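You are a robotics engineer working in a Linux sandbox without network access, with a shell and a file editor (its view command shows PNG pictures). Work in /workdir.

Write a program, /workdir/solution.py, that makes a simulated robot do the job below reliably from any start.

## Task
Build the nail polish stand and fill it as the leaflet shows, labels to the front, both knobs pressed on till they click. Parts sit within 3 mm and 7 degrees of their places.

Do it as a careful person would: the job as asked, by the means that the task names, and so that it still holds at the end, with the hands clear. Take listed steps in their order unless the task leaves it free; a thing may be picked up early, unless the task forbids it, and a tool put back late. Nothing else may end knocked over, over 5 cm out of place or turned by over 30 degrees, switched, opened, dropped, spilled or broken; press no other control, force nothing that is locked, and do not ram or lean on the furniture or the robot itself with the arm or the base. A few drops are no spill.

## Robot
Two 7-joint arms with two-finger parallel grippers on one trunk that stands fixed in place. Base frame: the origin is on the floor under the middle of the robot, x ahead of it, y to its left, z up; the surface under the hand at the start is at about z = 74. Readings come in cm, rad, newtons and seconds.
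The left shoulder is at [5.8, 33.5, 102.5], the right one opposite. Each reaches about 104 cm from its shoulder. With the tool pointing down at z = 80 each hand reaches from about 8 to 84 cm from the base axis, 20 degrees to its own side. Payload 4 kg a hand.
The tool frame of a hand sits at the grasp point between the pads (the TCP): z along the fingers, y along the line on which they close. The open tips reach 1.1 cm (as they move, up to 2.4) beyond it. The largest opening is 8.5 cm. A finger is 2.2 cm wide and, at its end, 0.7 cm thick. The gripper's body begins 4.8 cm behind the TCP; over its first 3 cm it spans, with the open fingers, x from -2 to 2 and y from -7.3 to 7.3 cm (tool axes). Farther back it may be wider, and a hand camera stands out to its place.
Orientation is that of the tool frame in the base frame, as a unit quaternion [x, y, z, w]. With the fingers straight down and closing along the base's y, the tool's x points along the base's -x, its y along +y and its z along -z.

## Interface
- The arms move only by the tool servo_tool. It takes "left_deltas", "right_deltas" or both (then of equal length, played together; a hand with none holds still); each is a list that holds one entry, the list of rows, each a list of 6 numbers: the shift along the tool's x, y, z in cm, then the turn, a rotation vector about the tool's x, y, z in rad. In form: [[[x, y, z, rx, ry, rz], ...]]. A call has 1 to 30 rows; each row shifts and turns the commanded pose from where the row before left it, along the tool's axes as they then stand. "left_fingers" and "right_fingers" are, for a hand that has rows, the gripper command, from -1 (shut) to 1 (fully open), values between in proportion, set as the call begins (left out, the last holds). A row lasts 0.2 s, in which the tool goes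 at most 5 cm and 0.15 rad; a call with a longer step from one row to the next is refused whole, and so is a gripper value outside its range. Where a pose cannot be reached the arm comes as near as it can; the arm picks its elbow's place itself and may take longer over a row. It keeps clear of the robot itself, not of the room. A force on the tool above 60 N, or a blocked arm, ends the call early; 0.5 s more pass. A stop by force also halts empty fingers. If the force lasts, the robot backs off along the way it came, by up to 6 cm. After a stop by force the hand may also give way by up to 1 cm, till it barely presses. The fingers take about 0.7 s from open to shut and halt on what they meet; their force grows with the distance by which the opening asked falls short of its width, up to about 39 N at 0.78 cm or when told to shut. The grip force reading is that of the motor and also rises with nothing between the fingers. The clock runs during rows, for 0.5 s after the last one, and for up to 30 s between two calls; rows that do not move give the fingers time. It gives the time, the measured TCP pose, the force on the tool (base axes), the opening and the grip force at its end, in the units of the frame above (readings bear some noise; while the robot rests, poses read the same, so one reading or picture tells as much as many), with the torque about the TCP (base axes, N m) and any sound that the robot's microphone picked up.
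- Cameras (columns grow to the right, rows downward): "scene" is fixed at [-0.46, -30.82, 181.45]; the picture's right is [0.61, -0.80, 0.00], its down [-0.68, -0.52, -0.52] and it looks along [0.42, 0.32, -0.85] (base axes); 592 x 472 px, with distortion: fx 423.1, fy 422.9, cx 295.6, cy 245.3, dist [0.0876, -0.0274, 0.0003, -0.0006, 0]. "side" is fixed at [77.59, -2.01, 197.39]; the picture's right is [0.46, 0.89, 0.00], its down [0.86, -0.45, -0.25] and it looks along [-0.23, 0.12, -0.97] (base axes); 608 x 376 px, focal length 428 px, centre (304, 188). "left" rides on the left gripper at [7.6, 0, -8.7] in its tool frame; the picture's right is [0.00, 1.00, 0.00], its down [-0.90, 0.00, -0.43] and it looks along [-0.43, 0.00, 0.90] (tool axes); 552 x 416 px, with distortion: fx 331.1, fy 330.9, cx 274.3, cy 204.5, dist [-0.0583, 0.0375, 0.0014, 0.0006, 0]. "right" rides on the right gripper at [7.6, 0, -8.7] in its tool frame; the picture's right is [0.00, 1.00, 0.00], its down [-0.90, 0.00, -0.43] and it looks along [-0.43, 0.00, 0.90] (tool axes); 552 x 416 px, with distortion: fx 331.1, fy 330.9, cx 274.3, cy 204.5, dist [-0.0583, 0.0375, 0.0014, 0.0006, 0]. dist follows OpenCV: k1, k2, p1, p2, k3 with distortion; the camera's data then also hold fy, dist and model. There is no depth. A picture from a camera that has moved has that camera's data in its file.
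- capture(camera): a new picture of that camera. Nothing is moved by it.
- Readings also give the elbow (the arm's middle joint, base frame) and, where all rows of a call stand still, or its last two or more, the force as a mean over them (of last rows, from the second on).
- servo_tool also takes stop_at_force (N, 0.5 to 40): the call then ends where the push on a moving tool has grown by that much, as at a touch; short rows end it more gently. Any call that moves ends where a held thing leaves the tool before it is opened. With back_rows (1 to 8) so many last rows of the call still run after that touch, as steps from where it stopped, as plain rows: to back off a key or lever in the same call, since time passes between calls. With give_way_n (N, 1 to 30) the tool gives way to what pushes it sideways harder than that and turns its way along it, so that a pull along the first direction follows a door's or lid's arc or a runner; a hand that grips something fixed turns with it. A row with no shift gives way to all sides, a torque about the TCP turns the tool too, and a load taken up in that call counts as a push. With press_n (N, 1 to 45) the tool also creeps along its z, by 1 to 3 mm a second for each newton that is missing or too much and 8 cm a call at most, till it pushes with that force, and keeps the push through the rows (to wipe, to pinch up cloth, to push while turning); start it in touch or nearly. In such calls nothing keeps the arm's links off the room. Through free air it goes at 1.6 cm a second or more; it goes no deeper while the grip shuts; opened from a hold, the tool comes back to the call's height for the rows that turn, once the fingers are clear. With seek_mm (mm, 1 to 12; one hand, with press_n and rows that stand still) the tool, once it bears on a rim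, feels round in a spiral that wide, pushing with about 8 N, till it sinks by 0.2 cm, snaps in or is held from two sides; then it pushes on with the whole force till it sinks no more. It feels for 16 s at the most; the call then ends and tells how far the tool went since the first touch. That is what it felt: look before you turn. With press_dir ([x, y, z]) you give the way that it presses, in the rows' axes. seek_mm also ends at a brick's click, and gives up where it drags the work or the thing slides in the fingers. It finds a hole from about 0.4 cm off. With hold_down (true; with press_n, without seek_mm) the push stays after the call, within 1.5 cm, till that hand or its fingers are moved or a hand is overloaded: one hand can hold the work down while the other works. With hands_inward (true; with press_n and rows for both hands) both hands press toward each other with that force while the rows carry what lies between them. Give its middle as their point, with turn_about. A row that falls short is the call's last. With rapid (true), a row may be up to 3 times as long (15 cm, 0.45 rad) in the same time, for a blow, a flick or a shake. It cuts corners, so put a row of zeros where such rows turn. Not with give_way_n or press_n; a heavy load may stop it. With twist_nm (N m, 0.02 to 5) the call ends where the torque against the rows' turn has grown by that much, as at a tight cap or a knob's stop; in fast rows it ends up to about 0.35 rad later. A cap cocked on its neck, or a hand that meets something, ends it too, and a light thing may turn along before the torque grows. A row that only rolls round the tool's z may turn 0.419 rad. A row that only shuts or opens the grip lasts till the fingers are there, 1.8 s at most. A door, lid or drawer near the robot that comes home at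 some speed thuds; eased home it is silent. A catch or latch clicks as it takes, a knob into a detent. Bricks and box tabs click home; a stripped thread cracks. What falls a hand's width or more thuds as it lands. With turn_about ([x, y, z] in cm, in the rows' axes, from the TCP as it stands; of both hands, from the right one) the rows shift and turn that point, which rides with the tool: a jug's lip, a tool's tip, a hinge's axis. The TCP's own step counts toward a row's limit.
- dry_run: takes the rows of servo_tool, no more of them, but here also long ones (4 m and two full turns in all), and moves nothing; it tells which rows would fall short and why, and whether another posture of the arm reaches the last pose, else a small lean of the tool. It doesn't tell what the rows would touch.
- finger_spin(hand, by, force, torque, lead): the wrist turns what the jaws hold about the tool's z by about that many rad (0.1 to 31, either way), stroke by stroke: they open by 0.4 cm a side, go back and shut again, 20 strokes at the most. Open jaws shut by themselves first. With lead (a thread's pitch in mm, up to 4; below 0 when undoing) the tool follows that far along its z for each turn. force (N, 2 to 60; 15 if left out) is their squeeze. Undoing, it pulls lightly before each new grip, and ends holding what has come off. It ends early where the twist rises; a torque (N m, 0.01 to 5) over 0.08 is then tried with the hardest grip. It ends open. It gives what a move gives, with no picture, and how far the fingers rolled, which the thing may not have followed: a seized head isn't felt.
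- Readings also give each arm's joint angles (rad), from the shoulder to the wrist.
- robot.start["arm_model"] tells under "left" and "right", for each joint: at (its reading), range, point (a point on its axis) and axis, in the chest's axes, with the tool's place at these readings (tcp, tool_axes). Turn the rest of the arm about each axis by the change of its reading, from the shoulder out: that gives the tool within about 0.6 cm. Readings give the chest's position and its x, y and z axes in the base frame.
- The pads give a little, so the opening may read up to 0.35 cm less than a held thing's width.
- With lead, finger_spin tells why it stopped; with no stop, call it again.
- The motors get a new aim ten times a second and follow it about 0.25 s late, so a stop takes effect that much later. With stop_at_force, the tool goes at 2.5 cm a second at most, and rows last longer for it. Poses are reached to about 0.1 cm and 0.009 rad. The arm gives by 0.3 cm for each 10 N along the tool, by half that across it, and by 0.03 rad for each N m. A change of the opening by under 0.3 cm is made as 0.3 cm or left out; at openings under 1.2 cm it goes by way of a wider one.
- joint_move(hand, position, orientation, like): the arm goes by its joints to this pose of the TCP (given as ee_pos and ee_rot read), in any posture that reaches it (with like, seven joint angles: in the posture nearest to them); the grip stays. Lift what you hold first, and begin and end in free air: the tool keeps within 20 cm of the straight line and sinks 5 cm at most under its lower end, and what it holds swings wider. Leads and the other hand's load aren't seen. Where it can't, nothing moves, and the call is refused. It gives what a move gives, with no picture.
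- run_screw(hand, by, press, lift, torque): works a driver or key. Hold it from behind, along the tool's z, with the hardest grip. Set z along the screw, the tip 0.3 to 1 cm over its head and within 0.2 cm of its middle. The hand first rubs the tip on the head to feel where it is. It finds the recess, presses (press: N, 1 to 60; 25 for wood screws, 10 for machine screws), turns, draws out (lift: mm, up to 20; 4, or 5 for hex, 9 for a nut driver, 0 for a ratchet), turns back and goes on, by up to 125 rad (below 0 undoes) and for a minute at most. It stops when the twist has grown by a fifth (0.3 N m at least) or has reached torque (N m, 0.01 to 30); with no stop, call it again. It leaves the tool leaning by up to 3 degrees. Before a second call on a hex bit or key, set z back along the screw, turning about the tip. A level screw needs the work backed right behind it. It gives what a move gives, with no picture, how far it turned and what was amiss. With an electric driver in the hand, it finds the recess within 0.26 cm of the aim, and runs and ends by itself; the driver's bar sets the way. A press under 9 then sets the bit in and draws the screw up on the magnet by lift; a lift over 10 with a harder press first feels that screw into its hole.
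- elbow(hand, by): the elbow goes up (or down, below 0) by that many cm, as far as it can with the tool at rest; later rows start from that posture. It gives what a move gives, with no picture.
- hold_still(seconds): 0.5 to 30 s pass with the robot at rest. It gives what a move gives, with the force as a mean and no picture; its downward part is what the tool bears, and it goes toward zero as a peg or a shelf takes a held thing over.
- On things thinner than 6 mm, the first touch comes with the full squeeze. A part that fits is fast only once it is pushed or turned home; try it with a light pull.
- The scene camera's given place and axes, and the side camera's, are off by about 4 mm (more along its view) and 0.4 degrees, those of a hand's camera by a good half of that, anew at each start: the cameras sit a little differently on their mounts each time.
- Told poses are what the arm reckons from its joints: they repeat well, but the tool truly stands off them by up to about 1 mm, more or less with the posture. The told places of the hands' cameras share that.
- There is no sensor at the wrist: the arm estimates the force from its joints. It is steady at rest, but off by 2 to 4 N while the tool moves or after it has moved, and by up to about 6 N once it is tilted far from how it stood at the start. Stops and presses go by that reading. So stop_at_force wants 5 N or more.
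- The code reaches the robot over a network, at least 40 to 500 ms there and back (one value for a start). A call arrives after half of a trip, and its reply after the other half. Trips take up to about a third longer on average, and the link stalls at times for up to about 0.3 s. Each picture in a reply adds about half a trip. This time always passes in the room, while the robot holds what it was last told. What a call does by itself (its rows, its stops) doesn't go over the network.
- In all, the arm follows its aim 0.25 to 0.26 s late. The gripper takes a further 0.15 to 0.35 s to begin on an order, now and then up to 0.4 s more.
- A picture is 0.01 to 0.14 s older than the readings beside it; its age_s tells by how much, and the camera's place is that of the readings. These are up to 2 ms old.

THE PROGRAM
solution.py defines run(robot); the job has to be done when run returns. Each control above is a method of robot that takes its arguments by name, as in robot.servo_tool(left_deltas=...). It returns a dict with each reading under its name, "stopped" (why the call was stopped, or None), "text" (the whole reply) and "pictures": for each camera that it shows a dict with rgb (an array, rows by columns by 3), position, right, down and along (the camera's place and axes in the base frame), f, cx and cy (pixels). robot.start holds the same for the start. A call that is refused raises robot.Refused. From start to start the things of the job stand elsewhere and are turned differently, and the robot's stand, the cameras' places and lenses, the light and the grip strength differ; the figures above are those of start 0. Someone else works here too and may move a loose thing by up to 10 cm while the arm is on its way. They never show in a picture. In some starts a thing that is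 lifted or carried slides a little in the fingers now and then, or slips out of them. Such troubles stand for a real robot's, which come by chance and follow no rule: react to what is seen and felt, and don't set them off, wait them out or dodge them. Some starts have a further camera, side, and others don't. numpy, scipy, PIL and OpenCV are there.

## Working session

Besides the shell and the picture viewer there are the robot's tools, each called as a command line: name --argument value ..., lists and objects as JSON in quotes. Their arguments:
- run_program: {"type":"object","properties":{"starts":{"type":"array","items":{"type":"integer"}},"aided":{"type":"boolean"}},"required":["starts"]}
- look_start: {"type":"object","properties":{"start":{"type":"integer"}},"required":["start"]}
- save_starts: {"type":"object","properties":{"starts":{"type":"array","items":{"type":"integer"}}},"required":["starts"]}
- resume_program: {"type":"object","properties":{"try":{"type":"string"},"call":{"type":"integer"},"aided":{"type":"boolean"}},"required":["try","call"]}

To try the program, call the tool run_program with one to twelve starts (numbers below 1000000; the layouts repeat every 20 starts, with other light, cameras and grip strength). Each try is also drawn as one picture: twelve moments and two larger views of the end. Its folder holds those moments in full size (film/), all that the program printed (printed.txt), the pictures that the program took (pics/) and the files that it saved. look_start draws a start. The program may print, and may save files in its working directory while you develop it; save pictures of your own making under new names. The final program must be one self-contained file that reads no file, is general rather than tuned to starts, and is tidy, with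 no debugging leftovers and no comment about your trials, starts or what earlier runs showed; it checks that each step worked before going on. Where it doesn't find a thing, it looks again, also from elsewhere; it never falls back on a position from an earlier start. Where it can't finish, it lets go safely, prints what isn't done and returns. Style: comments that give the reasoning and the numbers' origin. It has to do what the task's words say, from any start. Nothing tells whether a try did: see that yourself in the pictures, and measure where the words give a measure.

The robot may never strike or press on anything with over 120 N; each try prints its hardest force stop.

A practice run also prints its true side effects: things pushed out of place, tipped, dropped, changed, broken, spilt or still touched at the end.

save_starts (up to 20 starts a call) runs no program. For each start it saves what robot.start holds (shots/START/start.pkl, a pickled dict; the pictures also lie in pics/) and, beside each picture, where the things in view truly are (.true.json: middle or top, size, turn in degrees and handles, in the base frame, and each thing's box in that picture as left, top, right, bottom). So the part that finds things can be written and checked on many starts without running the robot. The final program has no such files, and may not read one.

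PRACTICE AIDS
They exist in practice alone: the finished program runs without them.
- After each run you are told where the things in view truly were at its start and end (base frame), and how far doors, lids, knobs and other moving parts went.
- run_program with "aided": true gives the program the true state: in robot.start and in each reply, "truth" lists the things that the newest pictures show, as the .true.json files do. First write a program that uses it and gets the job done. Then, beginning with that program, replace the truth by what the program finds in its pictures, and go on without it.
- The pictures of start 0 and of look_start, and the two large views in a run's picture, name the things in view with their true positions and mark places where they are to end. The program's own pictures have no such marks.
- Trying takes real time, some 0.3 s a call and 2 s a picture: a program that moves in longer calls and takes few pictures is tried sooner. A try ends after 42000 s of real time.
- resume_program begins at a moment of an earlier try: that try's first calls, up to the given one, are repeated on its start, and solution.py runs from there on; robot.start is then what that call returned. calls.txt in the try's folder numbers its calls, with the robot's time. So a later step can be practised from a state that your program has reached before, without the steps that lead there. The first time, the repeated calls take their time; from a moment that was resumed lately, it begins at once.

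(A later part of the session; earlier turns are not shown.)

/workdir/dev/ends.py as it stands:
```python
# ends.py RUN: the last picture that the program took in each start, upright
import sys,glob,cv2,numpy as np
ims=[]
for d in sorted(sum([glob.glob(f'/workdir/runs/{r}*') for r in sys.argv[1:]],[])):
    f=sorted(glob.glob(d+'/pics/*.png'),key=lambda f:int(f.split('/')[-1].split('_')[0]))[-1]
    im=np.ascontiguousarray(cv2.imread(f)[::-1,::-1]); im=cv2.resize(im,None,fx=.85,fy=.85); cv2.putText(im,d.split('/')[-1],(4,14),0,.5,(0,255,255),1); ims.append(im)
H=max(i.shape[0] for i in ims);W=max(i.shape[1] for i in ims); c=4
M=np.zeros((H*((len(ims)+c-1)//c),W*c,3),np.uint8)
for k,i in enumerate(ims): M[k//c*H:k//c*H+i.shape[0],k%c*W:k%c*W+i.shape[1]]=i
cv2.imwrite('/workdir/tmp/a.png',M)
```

View /workdir/runs/035_start169/film.png

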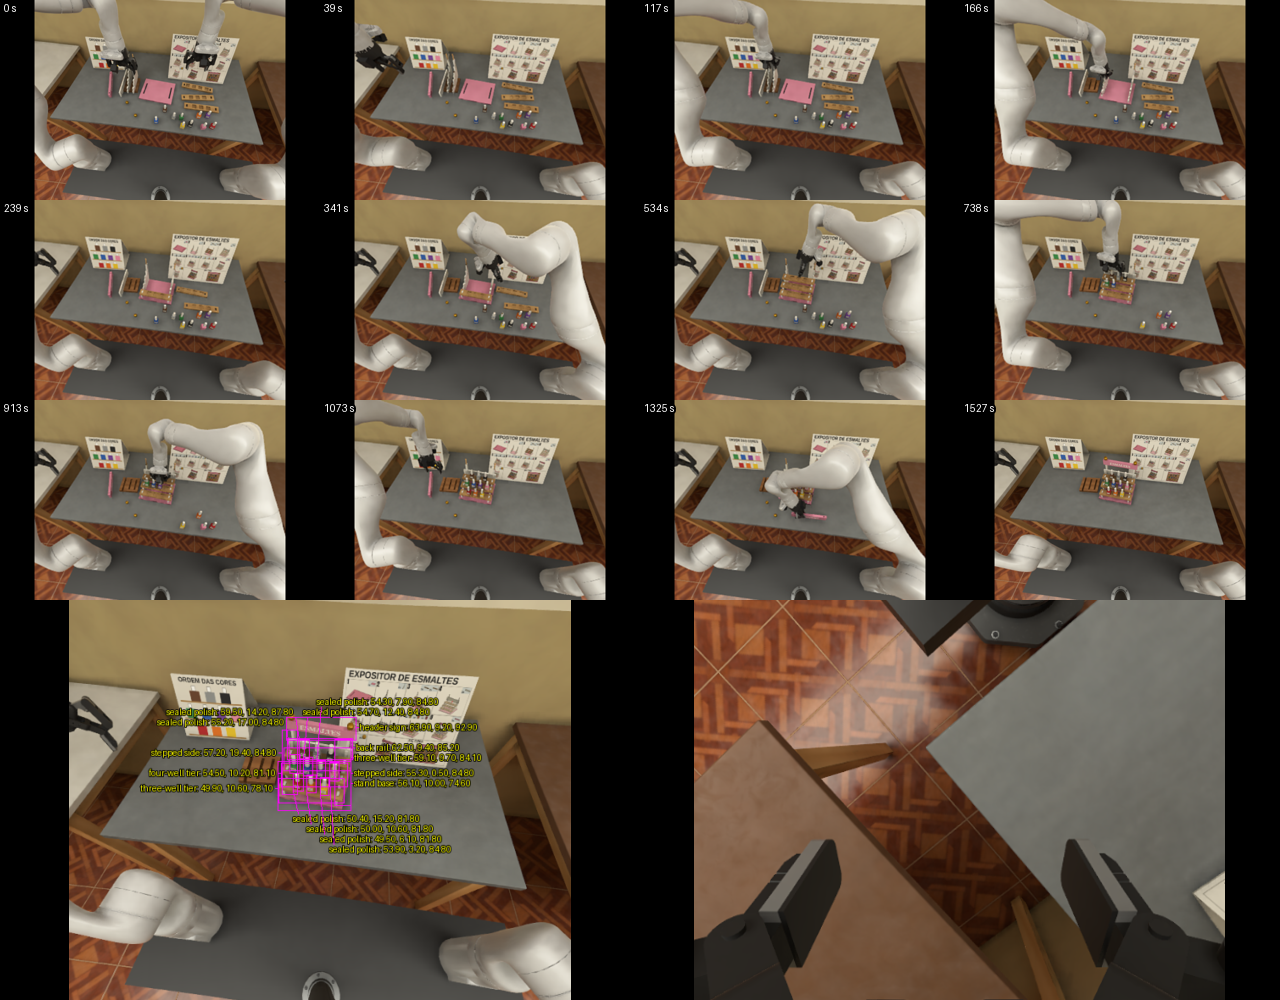

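run_program --starts '[172,173,174,175,176,177,178,179,180,181,182,183]'

```text
start 172: the program ran to its end; ended at 1199 s after 638 calls; force stops 0; side effects: none; picture: runs/036_start172/film.png
truly, at the start (base frame, cm): stand base middle [38.0, -6.5, 74.6], turned 178.0 degrees; stepped side middle [46.8, 7.8, 85.4], turned -88.0 degrees; stepped side middle [46.7, 11.8, 85.4], turned -88.0 degrees; back rail middle [46.3, 16.3, 77.0], turned 2.0 degrees; header sign middle [43.3, 27.0, 75.7], turned -6.0 degrees; three-well tier middle [43.5, -33.4, 74.7], turned -89.0 degrees; sealed polish middle [28.9, -48.2, 77.8], turned -62.0 degrees; sealed polish middle [36.5, -41.4, 77.8], turned -89.0 degrees; sealed polish middle [28.3, -29.8, 77.8], turned -129.0 degrees; four-well tier middle [65.7, -6.6, 74.7], turned 153.0 degrees; sealed polish middle [35.6, -28.1, 77.8], turned -103.0 degrees; sealed polish middle [26.1, -20.0, 77.8], turned -96.0 degrees; sealed polish middle [36.9, -46.7, 77.8], turned -102.0 degrees; sealed polish middle [27.1, -41.6, 77.8], turned -73.0 degrees; three-well tier middle [49.9, -42.2, 74.7], turned -89.0 degrees; sealed polish middle [32.0, -22.9, 77.8], turned -131.0 degrees
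truly, at the end (base frame, cm): stand base middle [38.0, -6.4, 74.6], turned 178.0 degrees; stepped side middle [28.5, -6.2, 84.8], turned 178.0 degrees; stepped side middle [47.5, -6.9, 84.8], turned 178.0 degrees; back rail middle [37.8, -12.7, 85.2], turned -2.0 degrees; header sign middle [37.8, -14.3, 92.9], turned -2.0 degrees; three-well tier middle [38.3, -0.1, 78.1], turned -2.0 degrees; sealed polish middle [42.8, -0.3, 81.8], turned 178.0 degrees; sealed polish middle [38.3, -0.1, 81.8], turned 178.0 degrees; sealed polish middle [33.6, 0.1, 81.8], turned 177.0 degrees; four-well tier middle [38.1, -4.7, 81.1], turned 178.0 degrees; sealed polish middle [45.0, -4.9, 84.8], turned 178.0 degrees; sealed polish middle [40.4, -4.8, 84.8], turned 179.0 degrees; sealed polish middle [35.8, -4.6, 84.8], turned 178.0 degrees; sealed polish middle [31.2, -4.4, 84.8], turned 178.0 degrees; three-well tier middle [37.9, -9.4, 84.1], turned 178.0 degrees; sealed polish middle [42.6, -9.5, 87.8], turned 178.0 degrees
Looking anew: the three-well tier was not between the fingers.
The stand is built and filled.

start 173: the program ran to its end; ended at 887 s after 504 calls; force stops 0; side effects: none; picture: runs/036_start173/film.png
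truly, at the start (base frame, cm): stand base middle [52.1, -4.8, 74.6], turned -102.0 degrees; stepped side middle [49.0, 14.3, 85.4], turned -88.0 degrees; stepped side middle [48.8, 18.3, 85.4], turned -88.0 degrees; back rail middle [48.4, 22.8, 77.0], turned 2.0 degrees; header sign middle [45.8, 38.0, 75.7], turned 167.0 degrees; three-well tier middle [41.4, -34.3, 74.7], turned -90.0 degrees; sealed polish middle [26.4, -44.6, 77.8], turned -54.0 degrees; sealed polish middle [33.9, -34.9, 77.8], turned -106.0 degrees; sealed polish middle [28.0, -22.3, 77.8], turned -74.0 degrees; four-well tier middle [58.8, -33.0, 74.7], turned -97.0 degrees; sealed polish middle [35.9, -24.5, 77.8], turned -104.0 degrees; sealed polish middle [26.8, -6.2, 77.8], turned -108.0 degrees; sealed polish middle [32.0, -40.6, 77.8], turned -90.0 degrees; sealed polish middle [27.1, -35.2, 77.8], turned -68.0 degrees; three-well tier middle [49.7, -46.2, 74.7], turned 92.0 degrees; sealed polish middle [35.3, -16.2, 77.8], turned -63.0 degrees
truly, at the end (base frame, cm): stand base middle [52.2, -4.8, 74.6], turned -102.0 degrees; stepped side middle [50.3, -14.1, 84.8], turned -102.0 degrees; stepped side middle [54.4, 4.5, 84.8], turned -102.0 degrees; back rail middle [58.4, -6.2, 85.2], turned 78.0 degrees; header sign middle [59.9, -6.4, 92.9], turned -102.0 degrees; three-well tier middle [55.1, -5.4, 84.1], turned -102.0 degrees; sealed polish middle [47.1, 1.0, 81.8], turned -103.0 degrees; sealed polish middle [46.1, -3.4, 81.8], turned -102.0 degrees; sealed polish middle [45.1, -7.9, 81.8], turned -103.0 degrees; four-well tier middle [50.6, -4.4, 81.1], turned -102.0 degrees; sealed polish middle [52.1, 2.3, 84.8], turned -103.0 degrees; sealed polish middle [51.2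, -2.2, 84.8], turned -103.0 degrees; sealed polish middle [50.1, -6.6, 84.8], turned -102.0 degrees; sealed polish middle [49.1, -11.2, 84.8], turned -103.0 degrees; three-well tier middle [46.1, -3.5, 78.1], turned 78.0 degrees; sealed polish middle [56.0, -0.9, 87.8], turned -103.0 degrees
The stand is built and filled.

start 174: the program ran to its end; ended at 806 s after 504 calls; force stops 0; side effects: none; picture: runs/036_start174/film.png
truly, at the start (base frame, cm): stand base middle [60.1, 6.9, 74.6], turned -91.0 degrees; stepped side middle [56.1, 25.6, 85.4], turned -89.0 degrees; stepped side middle [56.0, 29.6, 85.4], turned -89.0 degrees; back rail middle [55.7, 34.1, 77.0], turned 1.0 degrees; header sign middle [52.7, 43.3, 75.7], turned 176.0 degrees; three-well tier middle [50.6, -24.8, 74.7], turned -88.0 degrees; sealed polish middle [38.9, -33.0, 77.8], turned -101.0 degrees; sealed polish middle [43.2, -26.5, 77.8], turned -80.0 degrees; sealed polish middle [43.1, -1.6, 77.8], turned -89.0 degrees; four-well tier middle [74.8, -17.3, 74.7], turned -88.0 degrees; sealed polish middle [40.5, -14.2, 77.8], turned -53.0 degrees; sealed polish middle [41.9, 6.1, 77.8], turned -117.0 degrees; sealed polish middle [43.7, -33.8, 77.8], turned -69.0 degrees; sealed polish middle [35.6, -27.1, 77.8], turned -101.0 degrees; three-well tier middle [58.1, -24.8, 74.7], turned -94.0 degrees; sealed polish middle [42.0, -8.2, 77.8], turned -56.0 degrees
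truly, at the end (base frame, cm): stand base middle [60.0, 6.9, 74.6], turned -91.0 degrees; stepped side middle [60.1, -2.6, 84.8], turned -91.0 degrees; stepped side middle [60.5, 16.4, 84.8], turned -91.0 degrees; back rail middle [66.5, 6.7, 85.2], turned 89.0 degrees; header sign middle [67.9, 6.7, 92.9], turned -91.0 degrees; three-well tier middle [63.1, 6.8, 84.1], turned -91.0 degrees; sealed polish middle [54.0, 11.6, 81.8], turned -92.0 degrees; sealed polish middle [53.9, 7.0, 81.8], turned -91.0 degrees; sealed polish middle [53.8, 2.5, 81.8], turned -91.0 degrees; four-well tier middle [58.5, 6.9, 81.1], turned -91.0 degrees; sealed polish middle [58.6, 13.8, 84.8], turned -91.0 degrees; sealed polish middle [58.6, 9.2, 84.8], turned -91.0 degrees; sealed polish middle [58.5, 4.6, 84.8], turned -92.0 degrees; sealed polish middle [58.4, 0.0, 84.8], turned -92.0 degrees; three-well tier middle [53.9, 7.0, 78.1], turned -91.0 degrees; sealed polish middle [63.2, 11.3, 87.8], turned -92.0 degrees
The stand is built and filled.

start 175: the program ran to its end; ended at 779 s after 494 calls; force stops 0; side effects: none; picture: runs/036_start175/film.png
truly, at the start (base frame, cm): stand base middle [48.9, 2.4, 74.6], turned -97.0 degrees; stepped side middle [51.2, 21.9, 85.4], turned -86.0 degrees; stepped side middle [50.9, 25.9, 85.4], turned -86.0 degrees; back rail middle [50.4, 30.3, 77.0], turned 4.0 degrees; header sign middle [51.6, 41.6, 75.7], turned 15.0 degrees; three-well tier middle [40.5, -23.8, 74.7], turned -98.0 degrees; sealed polish middle [30.1, -37.2, 77.8], turned -119.0 degrees; sealed polish middle [33.1, -23.8, 77.8], turned -98.0 degrees; sealed polish middle [25.7, -14.3, 77.8], turned -114.0 degrees; four-well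 tier middle [58.6, -23.8, 74.7], turned -83.0 degrees; sealed polish middle [33.8, -13.0, 77.8], turned -84.0 degrees; sealed polish middle [25.5, -7.7, 77.8], turned -85.0 degrees; sealed polish middle [32.8, -32.3, 77.8], turned -80.0 degrees; sealed polish middle [27.2, -27.6, 77.8], turned -96.0 degrees; three-well tier middle [49.6, -23.8, 74.7], turned -86.0 degrees; sealed polish middle [28.3, 3.5, 77.8], turned -89.0 degrees
truly, at the end (base frame, cm): stand base middle [48.9, 2.4, 74.6], turned -97.0 degrees; stepped side middle [48.0, -7.0, 84.8], turned -97.0 degrees; stepped side middle [50.3, 11.8, 84.8], turned -97.0 degrees; back rail middle [55.3, 1.6, 85.2], turned 83.0 degrees; header sign middle [56.8, 1.4, 92.9], turned 83.0 degrees; three-well tier middle [51.9, 2.1, 84.1], turned -97.0 degrees; sealed polish middle [43.3, 7.7, 81.8], turned -97.0 degrees; sealed polish middle [42.8, 3.2, 81.8], turned -97.0 degrees; sealed polish middle [42.3, -1.5, 81.8], turned -97.0 degrees; four-well tier middle [47.4, 2.6, 81.1], turned -97.0 degrees; sealed polish middle [48.3, 9.4, 84.8], turned -97.0 degrees; sealed polish middle [47.7, 4.9, 84.8], turned -97.0 degrees; sealed polish middle [47.1, 0.3, 84.8], turned -94.0 degrees; sealed polish middle [46.5, -4.3, 84.8], turned -98.0 degrees; three-well tier middle [42.8, 3.2, 78.1], turned -97.0 degrees; sealed polish middle [52.5, 6.6, 87.8], turned -97.0 degrees
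The stand is built and filled.

start 176: the program ran to its end; ended at 991 s after 505 calls; force stops 0; side effects: none; picture: runs/036_start176/film.png
truly, at the start (base frame, cm): stand base middle [56.3, 5.8, 74.6], turned 174.0 degrees; stepped side middle [51.6, 27.8, 85.4], turned -89.0 degrees; stepped side middle [51.5, 31.8, 85.4], turned -89.0 degrees; back rail middle [51.3, 36.3, 77.0], turned 1.0 degrees; header sign middle [47.6, 52.9, 75.7], turned 10.0 degrees; three-well tier middle [46.5, -18.0, 74.7], turned -93.0 degrees; sealed polish middle [36.8, -30.1, 77.8], turned 27.0 degrees; sealed polish middle [37.3, -18.2, 77.8], turned 1.0 degrees; sealed polish middle [31.4, -7.0, 77.8], turned 76.0 degrees; four-well tier middle [62.2, -18.5, 74.7], turned -90.0 degrees; sealed polish middle [37.2, 4.8, 77.8], turned -101.0 degrees; sealed polish middle [30.3, 4.7, 77.8], turned -91.0 degrees; sealed polish middle [40.0, -24.3, 77.8], turned -119.0 degrees; sealed polish middle [37.9, -7.9, 77.8], turned -64.0 degrees; three-well tier middle [55.3, -19.0, 74.7], turned -93.0 degrees; sealed polish middle [34.9, -1.9, 77.8], turned -72.0 degrees
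truly, at the end (base frame, cm): stand base middle [56.3, 5.8, 74.6], turned 174.0 degrees; stepped side middle [46.8, 6.6, 84.8], turned 174.0 degrees; stepped side middle [65.7, 4.5, 84.8], turned 174.0 degrees; back rail middle [55.6, -0.6, 85.2], turned -6.0 degrees; header sign middle [55.4, -2.0, 92.9], turned 174.0 degrees; three-well tier middle [57.0, 11.9, 78.1], turned 174.0 degrees; sealed polish middle [61.6, 11.4, 81.8], turned 174.0 degrees; sealed polish middle [57.1, 11.9, 81.8], turned 174.0 degrees; sealed polish middle [52.4, 12.4, 81.8], turned 173.0 degrees; four-well tier middle [56.5, 7.4, 81.1], turned -6.0 degrees; sealed polish middle [63.3, 6.7, 84.8], turned 174.0 degrees; sealed polish middle [58.8, 7.1, 84.8], turned 174.0 degrees; sealed polish middle [54.2, 7.7, 84.8], turned 174.0 degrees; sealed polish middle [49.6, 8.1, 84.8], turned 173.0 degrees; three-well tier middle [56.0, 2.8, 84.1], turned -6.0 degrees; sealed polish middle [60.5, 2.3, 87.8], turned 174.0 degrees
The stand is built and filled.

start 177: the program ran to its end; ended at 993 s after 581 calls; force stops 0; side effects: none; picture: runs/036_start177/film.png
truly, at the start (base frame, cm): stand base middle [52.0, 5.7, 74.6], turned -4.0 degrees; stepped side middle [51.5, 25.9, 85.4], turned -96.0 degrees; stepped side middle [51.9, 29.9, 85.4], turned -96.0 degrees; back rail middle [52.2, 34.4, 77.0], turned -6.0 degrees; header sign middle [48.3, 40.4, 75.7], turned -2.0 degrees; three-well tier middle [42.3, -28.0, 74.7], turned -84.0 degrees; sealed polish middle [27.1, -35.1, 77.8], turned -79.0 degrees; sealed polish middle [34.2, -23.8, 77.8], turned -76.0 degrees; sealed polish middle [28.0, -2.3, 77.8], turned -155.0 degrees; four-well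 tier middle [58.1, -21.8, 74.7], turned -81.0 degrees; sealed polish middle [35.3, -11.5, 77.8], turned 12.0 degrees; sealed polish middle [34.6, 1.4, 77.8], turned -71.0 degrees; sealed polish middle [33.1, -29.1, 77.8], turned -71.0 degrees; sealed polish middle [26.1, -26.0, 77.8], turned -70.0 degrees; three-well tier middle [49.6, -23.5, 74.7], turned -90.0 degrees; sealed polish middle [25.6, 5.0, 77.8], turned -83.0 degrees
truly, at the end (base frame, cm): stand base middle [51.9, 5.7, 74.6], turned -4.0 degrees; stepped side middle [42.4, 6.2, 84.8], turned 176.0 degrees; stepped side middle [61.4, 4.7, 84.8], turned 176.0 degrees; back rail middle [51.4, -0.7, 85.2], turned -5.0 degrees; header sign middle [51.3, -2.3, 92.9], turned -4.0 degrees; three-well tier middle [51.7, 2.7, 84.1], turned -4.0 degrees; sealed polish middle [57.0, 11.5, 81.8], turned 176.0 degrees; sealed polish middle [52.4, 11.8, 81.8], turned 175.0 degrees; sealed polish middle [47.8, 12.1, 81.8], turned 175.0 degrees; four-well tier middle [52.1, 7.2, 81.1], turned -4.0 degrees; sealed polish middle [59.0, 6.8, 84.8], turned 175.0 degrees; sealed polish middle [54.4, 7.1, 84.8], turned 175.0 degrees; sealed polish middle [49.7, 7.5, 84.8], turned 175.0 degrees; sealed polish middle [45.2, 7.8, 84.8], turned 175.0 degrees; three-well tier middle [52.4, 11.8, 78.1], turned -4.0 degrees; sealed polish middle [56.3, 2.4, 87.8], turned 176.0 degrees
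Looking anew: the brown bottle has shifted in the fingers.
The stand is built and filled.

start 178: the program ran to its end; ended at 809 s after 500 calls; force stops 0; side effects: none; picture: runs/036_start178/film.png
truly, at the start (base frame, cm): stand base middle [47.9, 5.7, 74.6], turned -90.0 degrees; stepped side middle [55.4, 23.6, 85.4], turned -73.0 degrees; stepped side middle [54.2, 27.4, 85.4], turned -73.0 degrees; back rail middle [52.7, 31.7, 77.0], turned 17.0 degrees; header sign middle [47.3, 45.7, 75.7], turned 162.0 degrees; three-well tier middle [41.1, -26.7, 74.7], turned -98.0 degrees; sealed polish middle [26.8, -29.6, 77.8], turned -69.0 degrees; sealed polish middle [33.2, -24.0, 77.8], turned -112.0 degrees; sealed polish middle [26.0, -12.8, 77.8], turned -150.0 degrees; four-well tier middle [61.2, -24.3, 74.7], turned -89.0 degrees; sealed polish middle [42.7, -10.1, 77.8], turned -62.0 degrees; sealed polish middle [29.4, -1.8, 77.8], turned -116.0 degrees; sealed polish middle [31.4, -37.3, 77.8], turned -38.0 degrees; sealed polish middle [32.2, -32.4, 77.8], turned -82.0 degrees; three-well tier middle [50.4, -33.1, 74.7], turned 84.0 degrees; sealed polish middle [33.9, 0.5, 77.8], turned -91.0 degrees
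truly, at the end (base frame, cm): stand base middle [47.8, 5.7, 74.6], turned -90.0 degrees; stepped side middle [48.0, -3.8, 84.8], turned -91.0 degrees; stepped side middle [48.1, 15.2, 84.8], turned -91.0 degrees; back rail middle [54.2, 5.6, 85.2], turned 89.0 degrees; header sign middle [55.8, 5.6, 92.9], turned 89.0 degrees; three-well tier middle [41.6, 5.7, 78.1], turned -90.0 degrees; sealed polish middle [41.6, 10.3, 81.8], turned -90.0 degrees; sealed polish middle [41.6, 5.7, 81.8], turned -91.0 degrees; sealed polish middle [41.6, 1.1, 81.8], turned -90.0 degrees; four-well tier middle [46.3, 5.7, 81.1], turned -91.0 degrees; sealed polish middle [46.4, 12.6, 84.8], turned -91.0 degrees; sealed polish middle [46.3, 8.0, 84.8], turned -91.0 degrees; sealed polish middle [46.2, 3.5, 84.8], turned -90.0 degrees; sealed polish middle [46.2, -1.2, 84.8], turned -90.0 degrees; three-well tier middle [50.9, 5.6, 84.1], turned 89.0 degrees; sealed polish middle [50.9, 10.3, 87.8], turned -90.0 degrees
The stand is built and filled.

start 179: the program ran to its end; ended at 1018 s after 586 calls; force stops 0; side effects: none; picture: runs/036_start179/film.png
truly, at the start (base frame, cm): stand base middle [60.0, 2.5, 74.6], turned -178.0 degrees; stepped side middle [69.8, 19.9, 85.4], turned -57.0 degrees; stepped side middle [67.6, 23.3, 85.4], turned -57.0 degrees; back rail middle [65.0, 27.0, 77.0], turned 33.0 degrees; header sign middle [52.1, 51.9, 75.7], turned 150.0 degrees; three-well tier middle [52.6, -26.3, 74.7], turned -95.0 degrees; sealed polish middle [39.8, -29.9, 77.8], turned -56.0 degrees; sealed polish middle [45.3, -23.4, 77.8], turned -83.0 degrees; sealed polish middle [38.1, -13.6, 77.8], turned -86.0 degrees; four-well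 tier middle [67.8, -26.2, 74.7], turned 88.0 degrees; sealed polish middle [50.0, -11.5, 77.8], turned 140.0 degrees; sealed polish middle [44.0, -14.5, 77.8], turned -104.0 degrees; sealed polish middle [45.5, -33.3, 77.8], turned 162.0 degrees; sealed polish middle [36.7, -25.1, 77.8], turned -86.0 degrees; three-well tier middle [59.6, -23.5, 74.7], turned -90.0 degrees; sealed polish middle [40.9, -1.7, 77.8], turned -119.0 degrees
truly, at the end (base frame, cm): stand base middle [60.3, 2.3, 74.6], turned -176.0 degrees; stepped side middle [69.8, 2.7, 84.8], turned -176.0 degrees; stepped side middle [50.9, 1.5, 84.8], turned -176.0 degrees; back rail middle [60.7, -4.1, 85.2], turned 4.0 degrees; header sign middle [60.9, -5.6, 92.9], turned -176.0 degrees; three-well tier middle [60.5, -0.7, 84.1], turned 4.0 degrees; sealed polish middle [64.5, 8.8, 81.8], turned -176.0 degrees; sealed polish middle [59.9, 8.5, 81.8], turned -176.0 degrees; sealed polish middle [55.4, 8.2, 81.8], turned -177.0 degrees; four-well tier middle [60.2, 3.9, 81.1], turned -176.0 degrees; sealed polish middle [67.1, 4.4, 84.8], turned -176.0 degrees; sealed polish middle [62.5, 4.0, 84.8], turned -177.0 degrees; sealed polish middle [58.0, 3.7, 84.8], turned -176.0 degrees; sealed polish middle [53.4, 3.4, 84.8], turned -177.0 degrees; three-well tier middle [59.9, 8.5, 78.1], turned 4.0 degrees; sealed polish middle [65.2, -0.4, 87.8], turned -176.0 degrees
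Looking anew: the green bottle has shifted in the fingers.
The stand is built and filled.

start 180: the program ran to its end; ended at 804 s after 490 calls; force stops 0; side effects: none; picture: runs/036_start180/film.png
truly, at the start (base frame, cm): stand base middle [53.7, 6.1, 74.6], turned -87.0 degrees; stepped side middle [55.8, 23.0, 85.4], turned -86.0 degrees; stepped side middle [55.5, 27.0, 85.4], turned -86.0 degrees; back rail middle [55.0, 31.5, 77.0], turned 4.0 degrees; header sign middle [51.6, 46.1, 75.7], turned -170.0 degrees; three-well tier middle [45.1, -23.8, 74.7], turned -95.0 degrees; sealed polish middle [33.0, -35.2, 77.8], turned -105.0 degrees; sealed polish middle [37.2, -24.6, 77.8], turned -78.0 degrees; sealed polish middle [32.4, -14.2, 77.8], turned 90.0 degrees; four-well tier middle [64.8, -31.0, 74.7], turned 93.0 degrees; sealed polish middle [37.1, -11.6, 77.8], turned -92.0 degrees; sealed polish middle [34.8, 0.2, 77.8], turned 121.0 degrees; sealed polish middle [37.5, -32.4, 77.8], turned -85.0 degrees; sealed polish middle [31.9, -29.0, 77.8], turned -95.0 degrees; three-well tier middle [56.4, -22.5, 74.7], turned 86.0 degrees; sealed polish middle [39.8, -2.8, 77.8], turned -89.0 degrees
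truly, at the end (base frame, cm): stand base middle [53.8, 6.1, 74.6], turned -87.0 degrees; stepped side middle [54.4, -3.4, 84.8], turned -87.0 degrees; stepped side middle [53.5, 15.5, 84.8], turned -87.0 degrees; back rail middle [60.2, 6.4, 85.2], turned 93.0 degrees; header sign middle [61.7, 6.4, 92.9], turned -87.0 degrees; three-well tier middle [56.8, 6.2, 84.1], turned -87.0 degrees; sealed polish middle [47.3, 10.3, 81.8], turned -87.0 degrees; sealed polish middle [47.6, 5.7, 81.8], turned -87.0 degrees; sealed polish middle [47.8, 1.1, 81.8], turned -88.0 degrees; four-well tier middle [52.2, 6.0, 81.1], turned 93.0 degrees; sealed polish middle [51.8, 12.8, 84.8], turned -88.0 degrees; sealed polish middle [52.1, 8.2, 84.8], turned -88.0 degrees; sealed polish middle [52.3, 3.7, 84.8], turned -87.0 degrees; sealed polish middle [52.6, -0.9, 84.8], turned -88.0 degrees; three-well tier middle [47.6, 5.7, 78.1], turned 93.0 degrees; sealed polish middle [56.6, 10.8, 87.8], turned -87.0 degrees
The stand is built and filled.

start 181: the program ran to its end; ended at 912 s after 504 calls; force stops 0; side effects: none; picture: runs/036_start181/film.png
truly, at the start (base frame, cm): stand base middle [51.1, -6.2, 74.6], turned -99.0 degrees; stepped side middle [42.3, 12.7, 85.4], turned -86.0 degrees; stepped side middle [42.0, 16.6, 85.4], turned -86.0 degrees; back rail middle [41.5, 21.1, 77.0], turned 4.0 degrees; header sign middle [42.0, 42.3, 75.7], turned 79.0 degrees; three-well tier middle [40.5, -35.7, 74.7], turned -87.0 degrees; sealed polish middle [27.5, -40.3, 77.8], turned -2.0 degrees; sealed polish middle [32.4, -33.8, 77.8], turned -168.0 degrees; sealed polish middle [24.8, -22.0, 77.8], turned -91.0 degrees; four-well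 tier middle [60.4, -37.2, 74.7], turned -91.0 degrees; sealed polish middle [32.6, -23.8, 77.8], turned -76.0 degrees; sealed polish middle [34.3, -10.7, 77.8], turned -97.0 degrees; sealed polish middle [34.2, -43.6, 77.8], turned -102.0 degrees; sealed polish middle [24.9, -33.6, 77.8], turned -81.0 degrees; three-well tier middle [50.4, -37.8, 74.7], turned -92.0 degrees; sealed polish middle [35.8, -4.0, 77.8], turned -124.0 degrees
truly, at the end (base frame, cm): stand base middle [51.2, -6.2, 74.6], turned -99.0 degrees; stepped side middle [50.0, -15.6, 84.8], turned -99.0 degrees; stepped side middle [52.8, 3.2, 84.8], turned -99.0 degrees; back rail middle [57.5, -7.2, 85.2], turned -99.0 degrees; header sign middle [59.1, -7.4, 92.9], turned 81.0 degrees; three-well tier middle [45.1, -5.3, 78.1], turned -99.0 degrees; sealed polish middle [45.7, -0.7, 81.8], turned -100.0 degrees; sealed polish middle [45.1, -5.2, 81.8], turned -99.0 degrees; sealed polish middle [44.4, -9.9, 81.8], turned -99.0 degrees; four-well tier middle [49.6, -5.9, 81.1], turned -99.0 degrees; sealed polish middle [50.6, 1.0, 84.8], turned -99.0 degrees; sealed polish middle [50.0, -3.6, 84.8], turned -99.0 degrees; sealed polish middle [49.2, -8.2, 84.8], turned -98.0 degrees; sealed polish middle [48.5, -12.8, 84.8], turned -98.0 degrees; three-well tier middle [54.2, -6.6, 84.1], turned -99.0 degrees; sealed polish middle [54.9, -2.1, 87.8], turned -99.0 degrees
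The stand is built and filled.

start 182: the program ran to its end; ended at 866 s after 502 calls; force stops 0; side effects: none; picture: runs/036_start182/film.png
truly, at the start (base frame, cm): stand base middle [54.2, 5.1, 74.6], turned -102.0 degrees; stepped side middle [56.3, 24.3, 85.4], turned -81.0 degrees; stepped side middle [55.7, 28.2, 85.4], turned -81.0 degrees; back rail middle [54.8, 32.6, 77.0], turned 9.0 degrees; header sign middle [43.8, 48.6, 75.7], turned 160.0 degrees; three-well tier middle [45.6, -27.4, 74.7], turned -82.0 degrees; sealed polish middle [30.9, -31.5, 77.8], turned -59.0 degrees; sealed polish middle [38.7, -25.0, 77.8], turned -85.0 degrees; sealed polish middle [34.0, -10.4, 77.8], turned -71.0 degrees; four-well tier middle [65.1, -25.9, 74.7], turned -83.0 degrees; sealed polish middle [47.2, -12.0, 77.8], turned -82.0 degrees; sealed polish middle [39.1, 5.8, 77.8], turned 65.0 degrees; sealed polish middle [36.4, -34.5, 77.8], turned -66.0 degrees; sealed polish middle [31.0, -26.1, 77.8], turned -111.0 degrees; three-well tier middle [55.0, -27.9, 74.7], turned -89.0 degrees; sealed polish middle [31.3, -1.0, 77.8], turned -109.0 degrees
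truly, at the end (base frame, cm): stand base middle [54.2, 5.1, 74.6], turned -102.0 degrees; stepped side middle [52.4, -4.2, 84.8], turned -102.0 degrees; stepped side middle [56.4, 14.3, 84.8], turned -102.0 degrees; back rail middle [60.5, 3.8, 85.2], turned 78.0 degrees; header sign middle [61.9, 3.4, 92.9], turned 78.0 degrees; three-well tier middle [48.2, 6.4, 78.1], turned -102.0 degrees; sealed polish middle [49.1, 10.8, 81.8], turned -102.0 degrees; sealed polish middle [48.2, 6.3, 81.8], turned -102.0 degrees; sealed polish middle [47.2, 1.9, 81.8], turned -102.0 degrees; four-well tier middle [52.7, 5.4, 81.1], turned -102.0 degrees; sealed polish middle [54.1, 12.2, 84.8], turned -102.0 degrees; sealed polish middle [53.1, 7.6, 84.8], turned -102.0 degrees; sealed polish middle [52.2, 3.2, 84.8], turned -102.0 degrees; sealed polish middle [51.3, -1.3, 84.8], turned -102.0 degrees; three-well tier middle [57.2, 4.4, 84.1], turned -102.0 degrees; sealed polish middle [58.1, 8.9, 87.8], turned -102.0 degrees
The stand is built and filled.

start 183: the program ran to its end; ended at 990 s after 577 calls; force stops 0; side effects: none; picture: runs/036_start183/film.png
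truly, at the start (base frame, cm): stand base middle [38.4, -8.0, 74.6], turned 180.0 degrees; stepped side middle [49.6, 11.1, 85.4], turned -95.0 degrees; stepped side middle [50.0, 15.1, 85.4], turned -95.0 degrees; back rail middle [50.2, 19.6, 77.0], turned -5.0 degrees; header sign middle [43.9, 29.7, 75.7], turned -6.0 degrees; three-well tier middle [42.9, -38.0, 74.7], turned -86.0 degrees; sealed polish middle [33.3, -52.1, 77.8], turned -108.0 degrees; sealed polish middle [35.7, -39.0, 77.8], turned -85.0 degrees; sealed polish middle [27.8, -26.6, 77.8], turned -103.0 degrees; four-well tier middle [58.5, -33.3, 74.7], turned -95.0 degrees; sealed polish middle [36.3, -28.1, 77.8], turned -89.0 degrees; sealed polish middle [29.2, -21.8, 77.8], turned -86.0 degrees; sealed polish middle [33.1, -46.8, 77.8], turned -96.0 degrees; sealed polish middle [27.4, -43.2, 77.8], turned -64.0 degrees; three-well tier middle [50.4, -36.7, 74.7], turned -86.0 degrees; sealed polish middle [35.1, -20.9, 77.8], turned -105.0 degrees
truly, at the end (base frame, cm): stand base middle [38.4, -8.0, 74.6], turned 180.0 degrees; stepped side middle [28.9, -8.2, 84.8], turned 180.0 degrees; stepped side middle [47.9, -8.2, 84.8], turned 180.0 degrees; back rail middle [38.4, -14.4, 85.2], turned 0.0 degrees; header sign middle [38.4, -15.9, 92.9], turned 0.0 degrees; three-well tier middle [38.4, -11.0, 84.1], turned 0.0 degrees; sealed polish middle [43.1, -1.8, 81.8], turned 180.0 degrees; sealed polish middle [38.5, -1.8, 81.8], turned -179.0 degrees; sealed polish middle [33.9, -1.8, 81.8], turned 179.0 degrees; four-well tier middle [38.5, -6.4, 81.1], turned 180.0 degrees; sealed polish middle [45.4, -6.5, 84.8], turned -180.0 degrees; sealed polish middle [40.8, -6.4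, 84.8], turned -180.0 degrees; sealed polish middle [36.1, -6.4, 84.8], turned -180.0 degrees; sealed polish middle [31.5, -6.4, 84.8], turned -180.0 degrees; three-well tier middle [38.5, -1.8, 78.1], turned 0.0 degrees; sealed polish middle [43.0, -11.0, 87.8], turned 179.0 degrees
The stand is built and filled.
```

```bash
cd /workdir && cmp solution.py runs/036_start183/solution.py && echo same && ls runs/036_start172/pics | tail -2 && python3 dev/ends.py 036 && cp tmp/a.png tmp/ends036.png && tail -n 4 runs/036_start1*/printed.txt | grep -v '^$'
```

```text
same
685_left.json
685_left.png
==> runs/036_start172/printed.txt <==
Looking anew: the three-well tier was not between the fingers.
The stand is built and filled.
==> runs/036_start173/printed.txt <==
The stand is built and filled.
==> runs/036_start174/printed.txt <==
The stand is built and filled.
==> runs/036_start175/printed.txt <==
The stand is built and filled.
==> runs/036_start176/printed.txt <==
The stand is built and filled.
==> runs/036_start177/printed.txt <==
Looking anew: the brown bottle has shifted in the fingers.
The stand is built and filled.
==> runs/036_start178/printed.txt <==
The stand is built and filled.
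==> runs/036_start179/printed.txt <==
Looking anew: the green bottle has shifted in the fingers.
The stand is built and filled.
==> runs/036_start180/printed.txt <==
The stand is built and filled.
==> runs/036_start181/printed.txt <==
The stand is built and filled.
==> runs/036_start182/printed.txt <==
The stand is built and filled.
==> runs/036_start183/printed.txt <==
The stand is built and filled.
```

View /workdir/tmp/ends036.png

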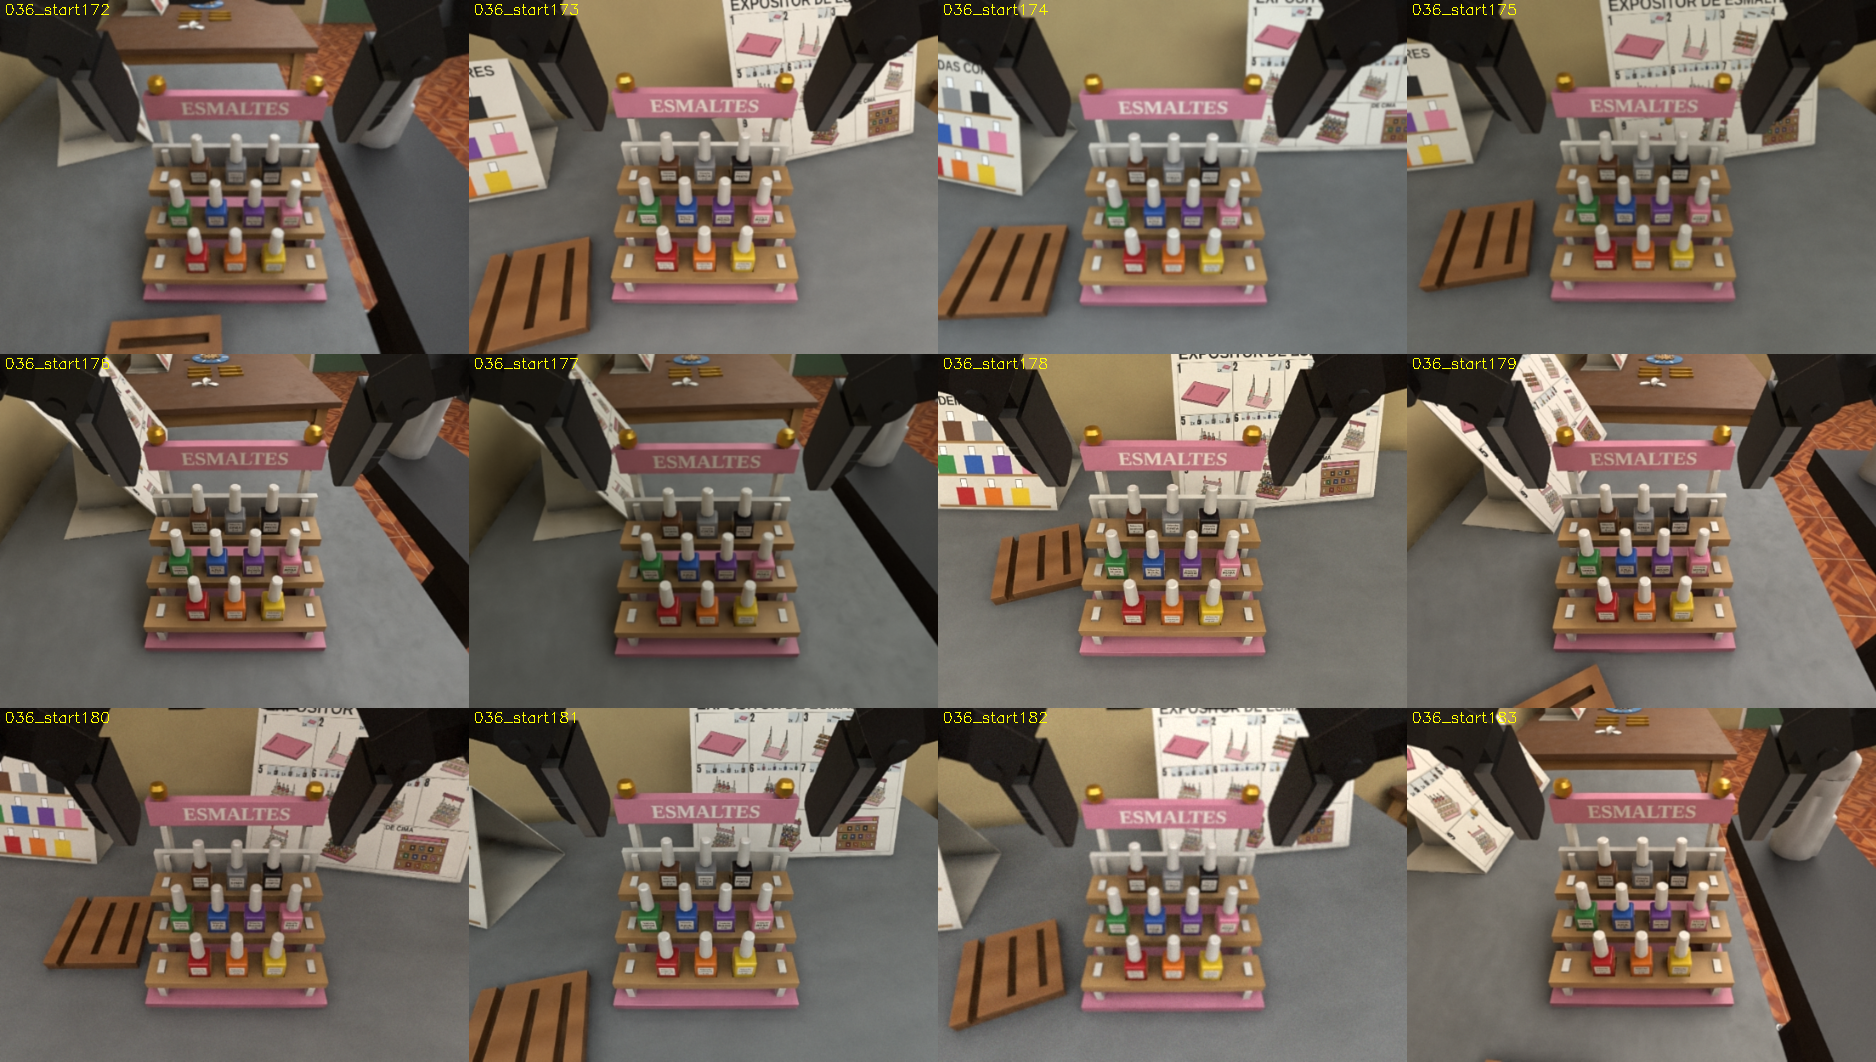

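```bash
cd /workdir && python3 - <<'E'
import cv2,glob,numpy as np
ims=[]
for d in sorted(glob.glob('runs/035_*')):
    im=cv2.imread(d+'/film.png')[400:600,994:1246]
    im=cv2.resize(im,None,fx=1.85,fy=1.85,interpolation=cv2.INTER_CUBIC); cv2.putText(im,d[-3:],(4,16),0,.6,(0,255,255),1); ims.append(im)
cv2.imwrite('tmp/ends035.png',np.vstack([np.hstack(ims[i:i+4]) for i in (0,4,8)]))
E
grep -nE "open\(|pickle|import os|truth|note\(|TODO|print\(" solution.py; grep -nEi "#.*\b(trial|starts?|runs?|tried|debug)\b" solution.py
```

```text
2101:                print(f"Looking anew: {trouble}.")
2108:        print("Not in place: " + ", ".join(left) if left else "The stand is built and filled.")
212:# The kit, measured in close pictures of the hand cameras. In every part's frame x runs
```

View /workdir/tmp/ends035.png

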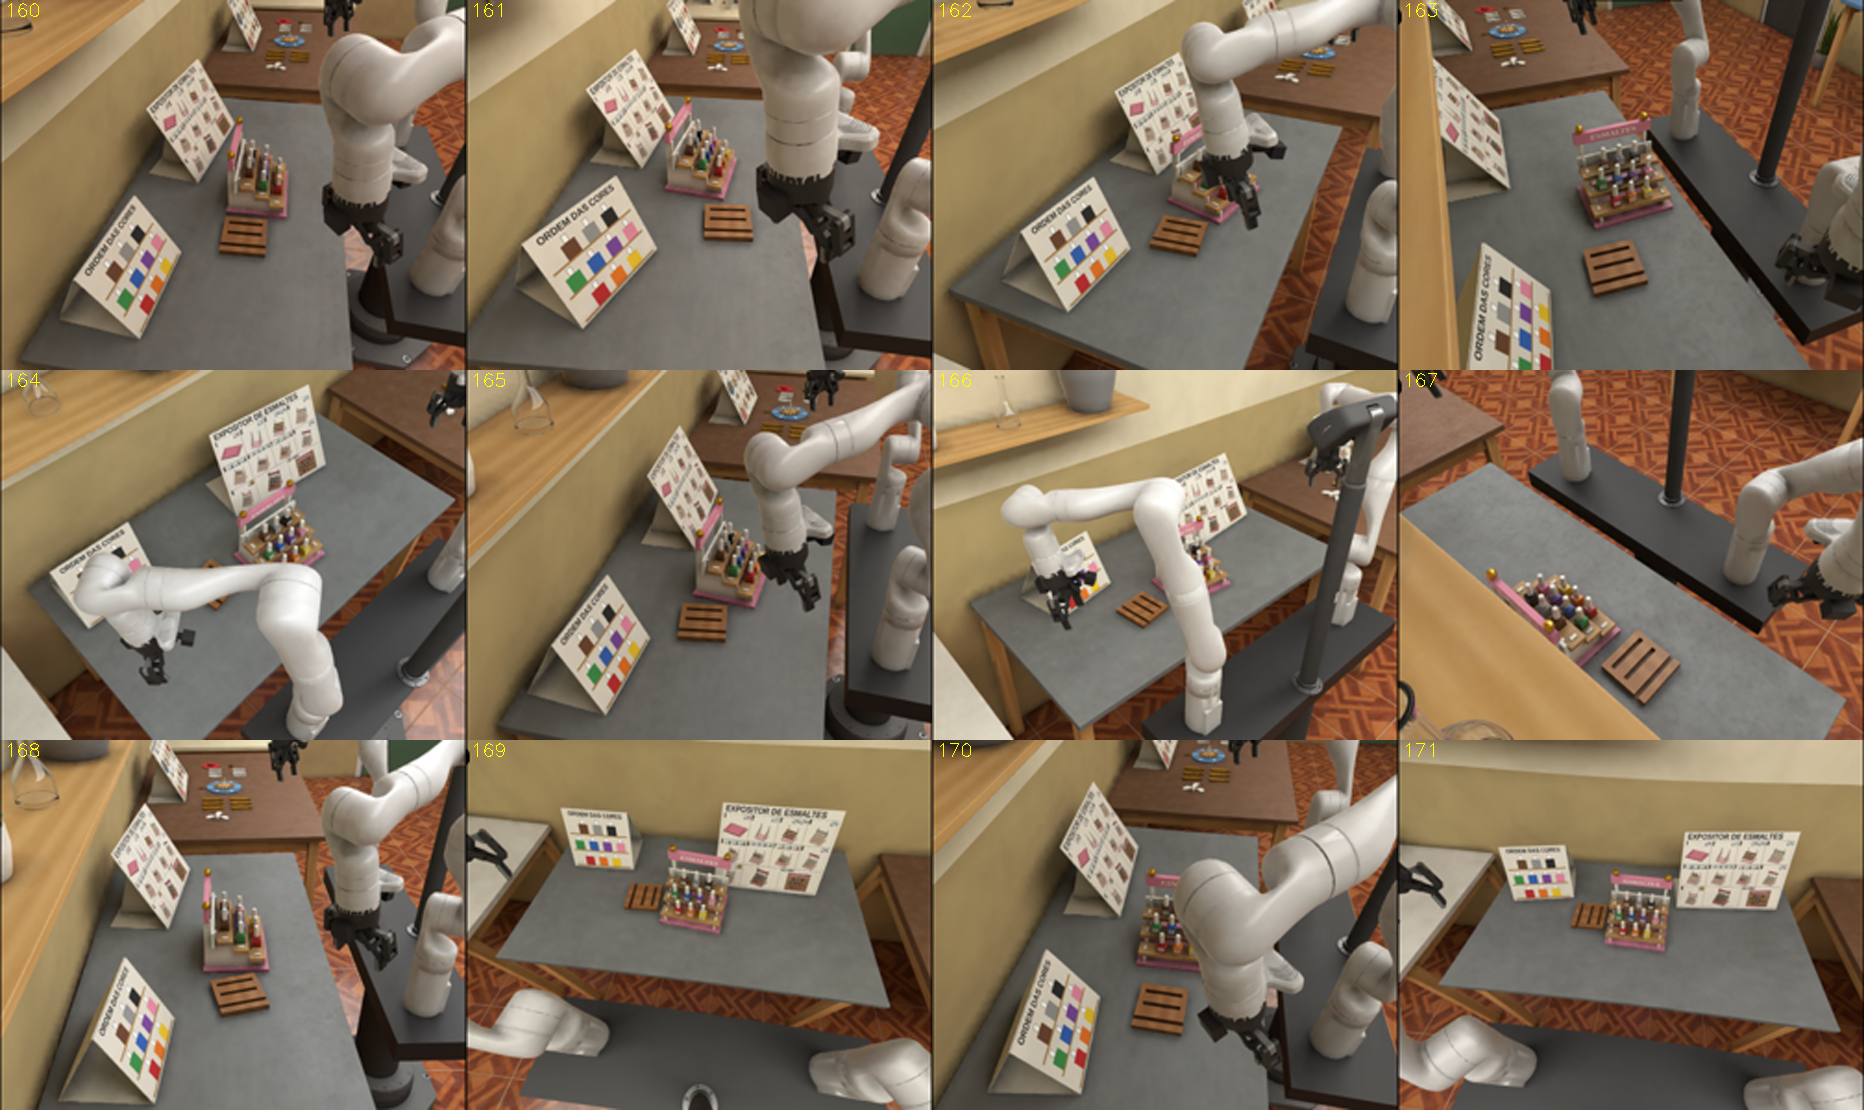

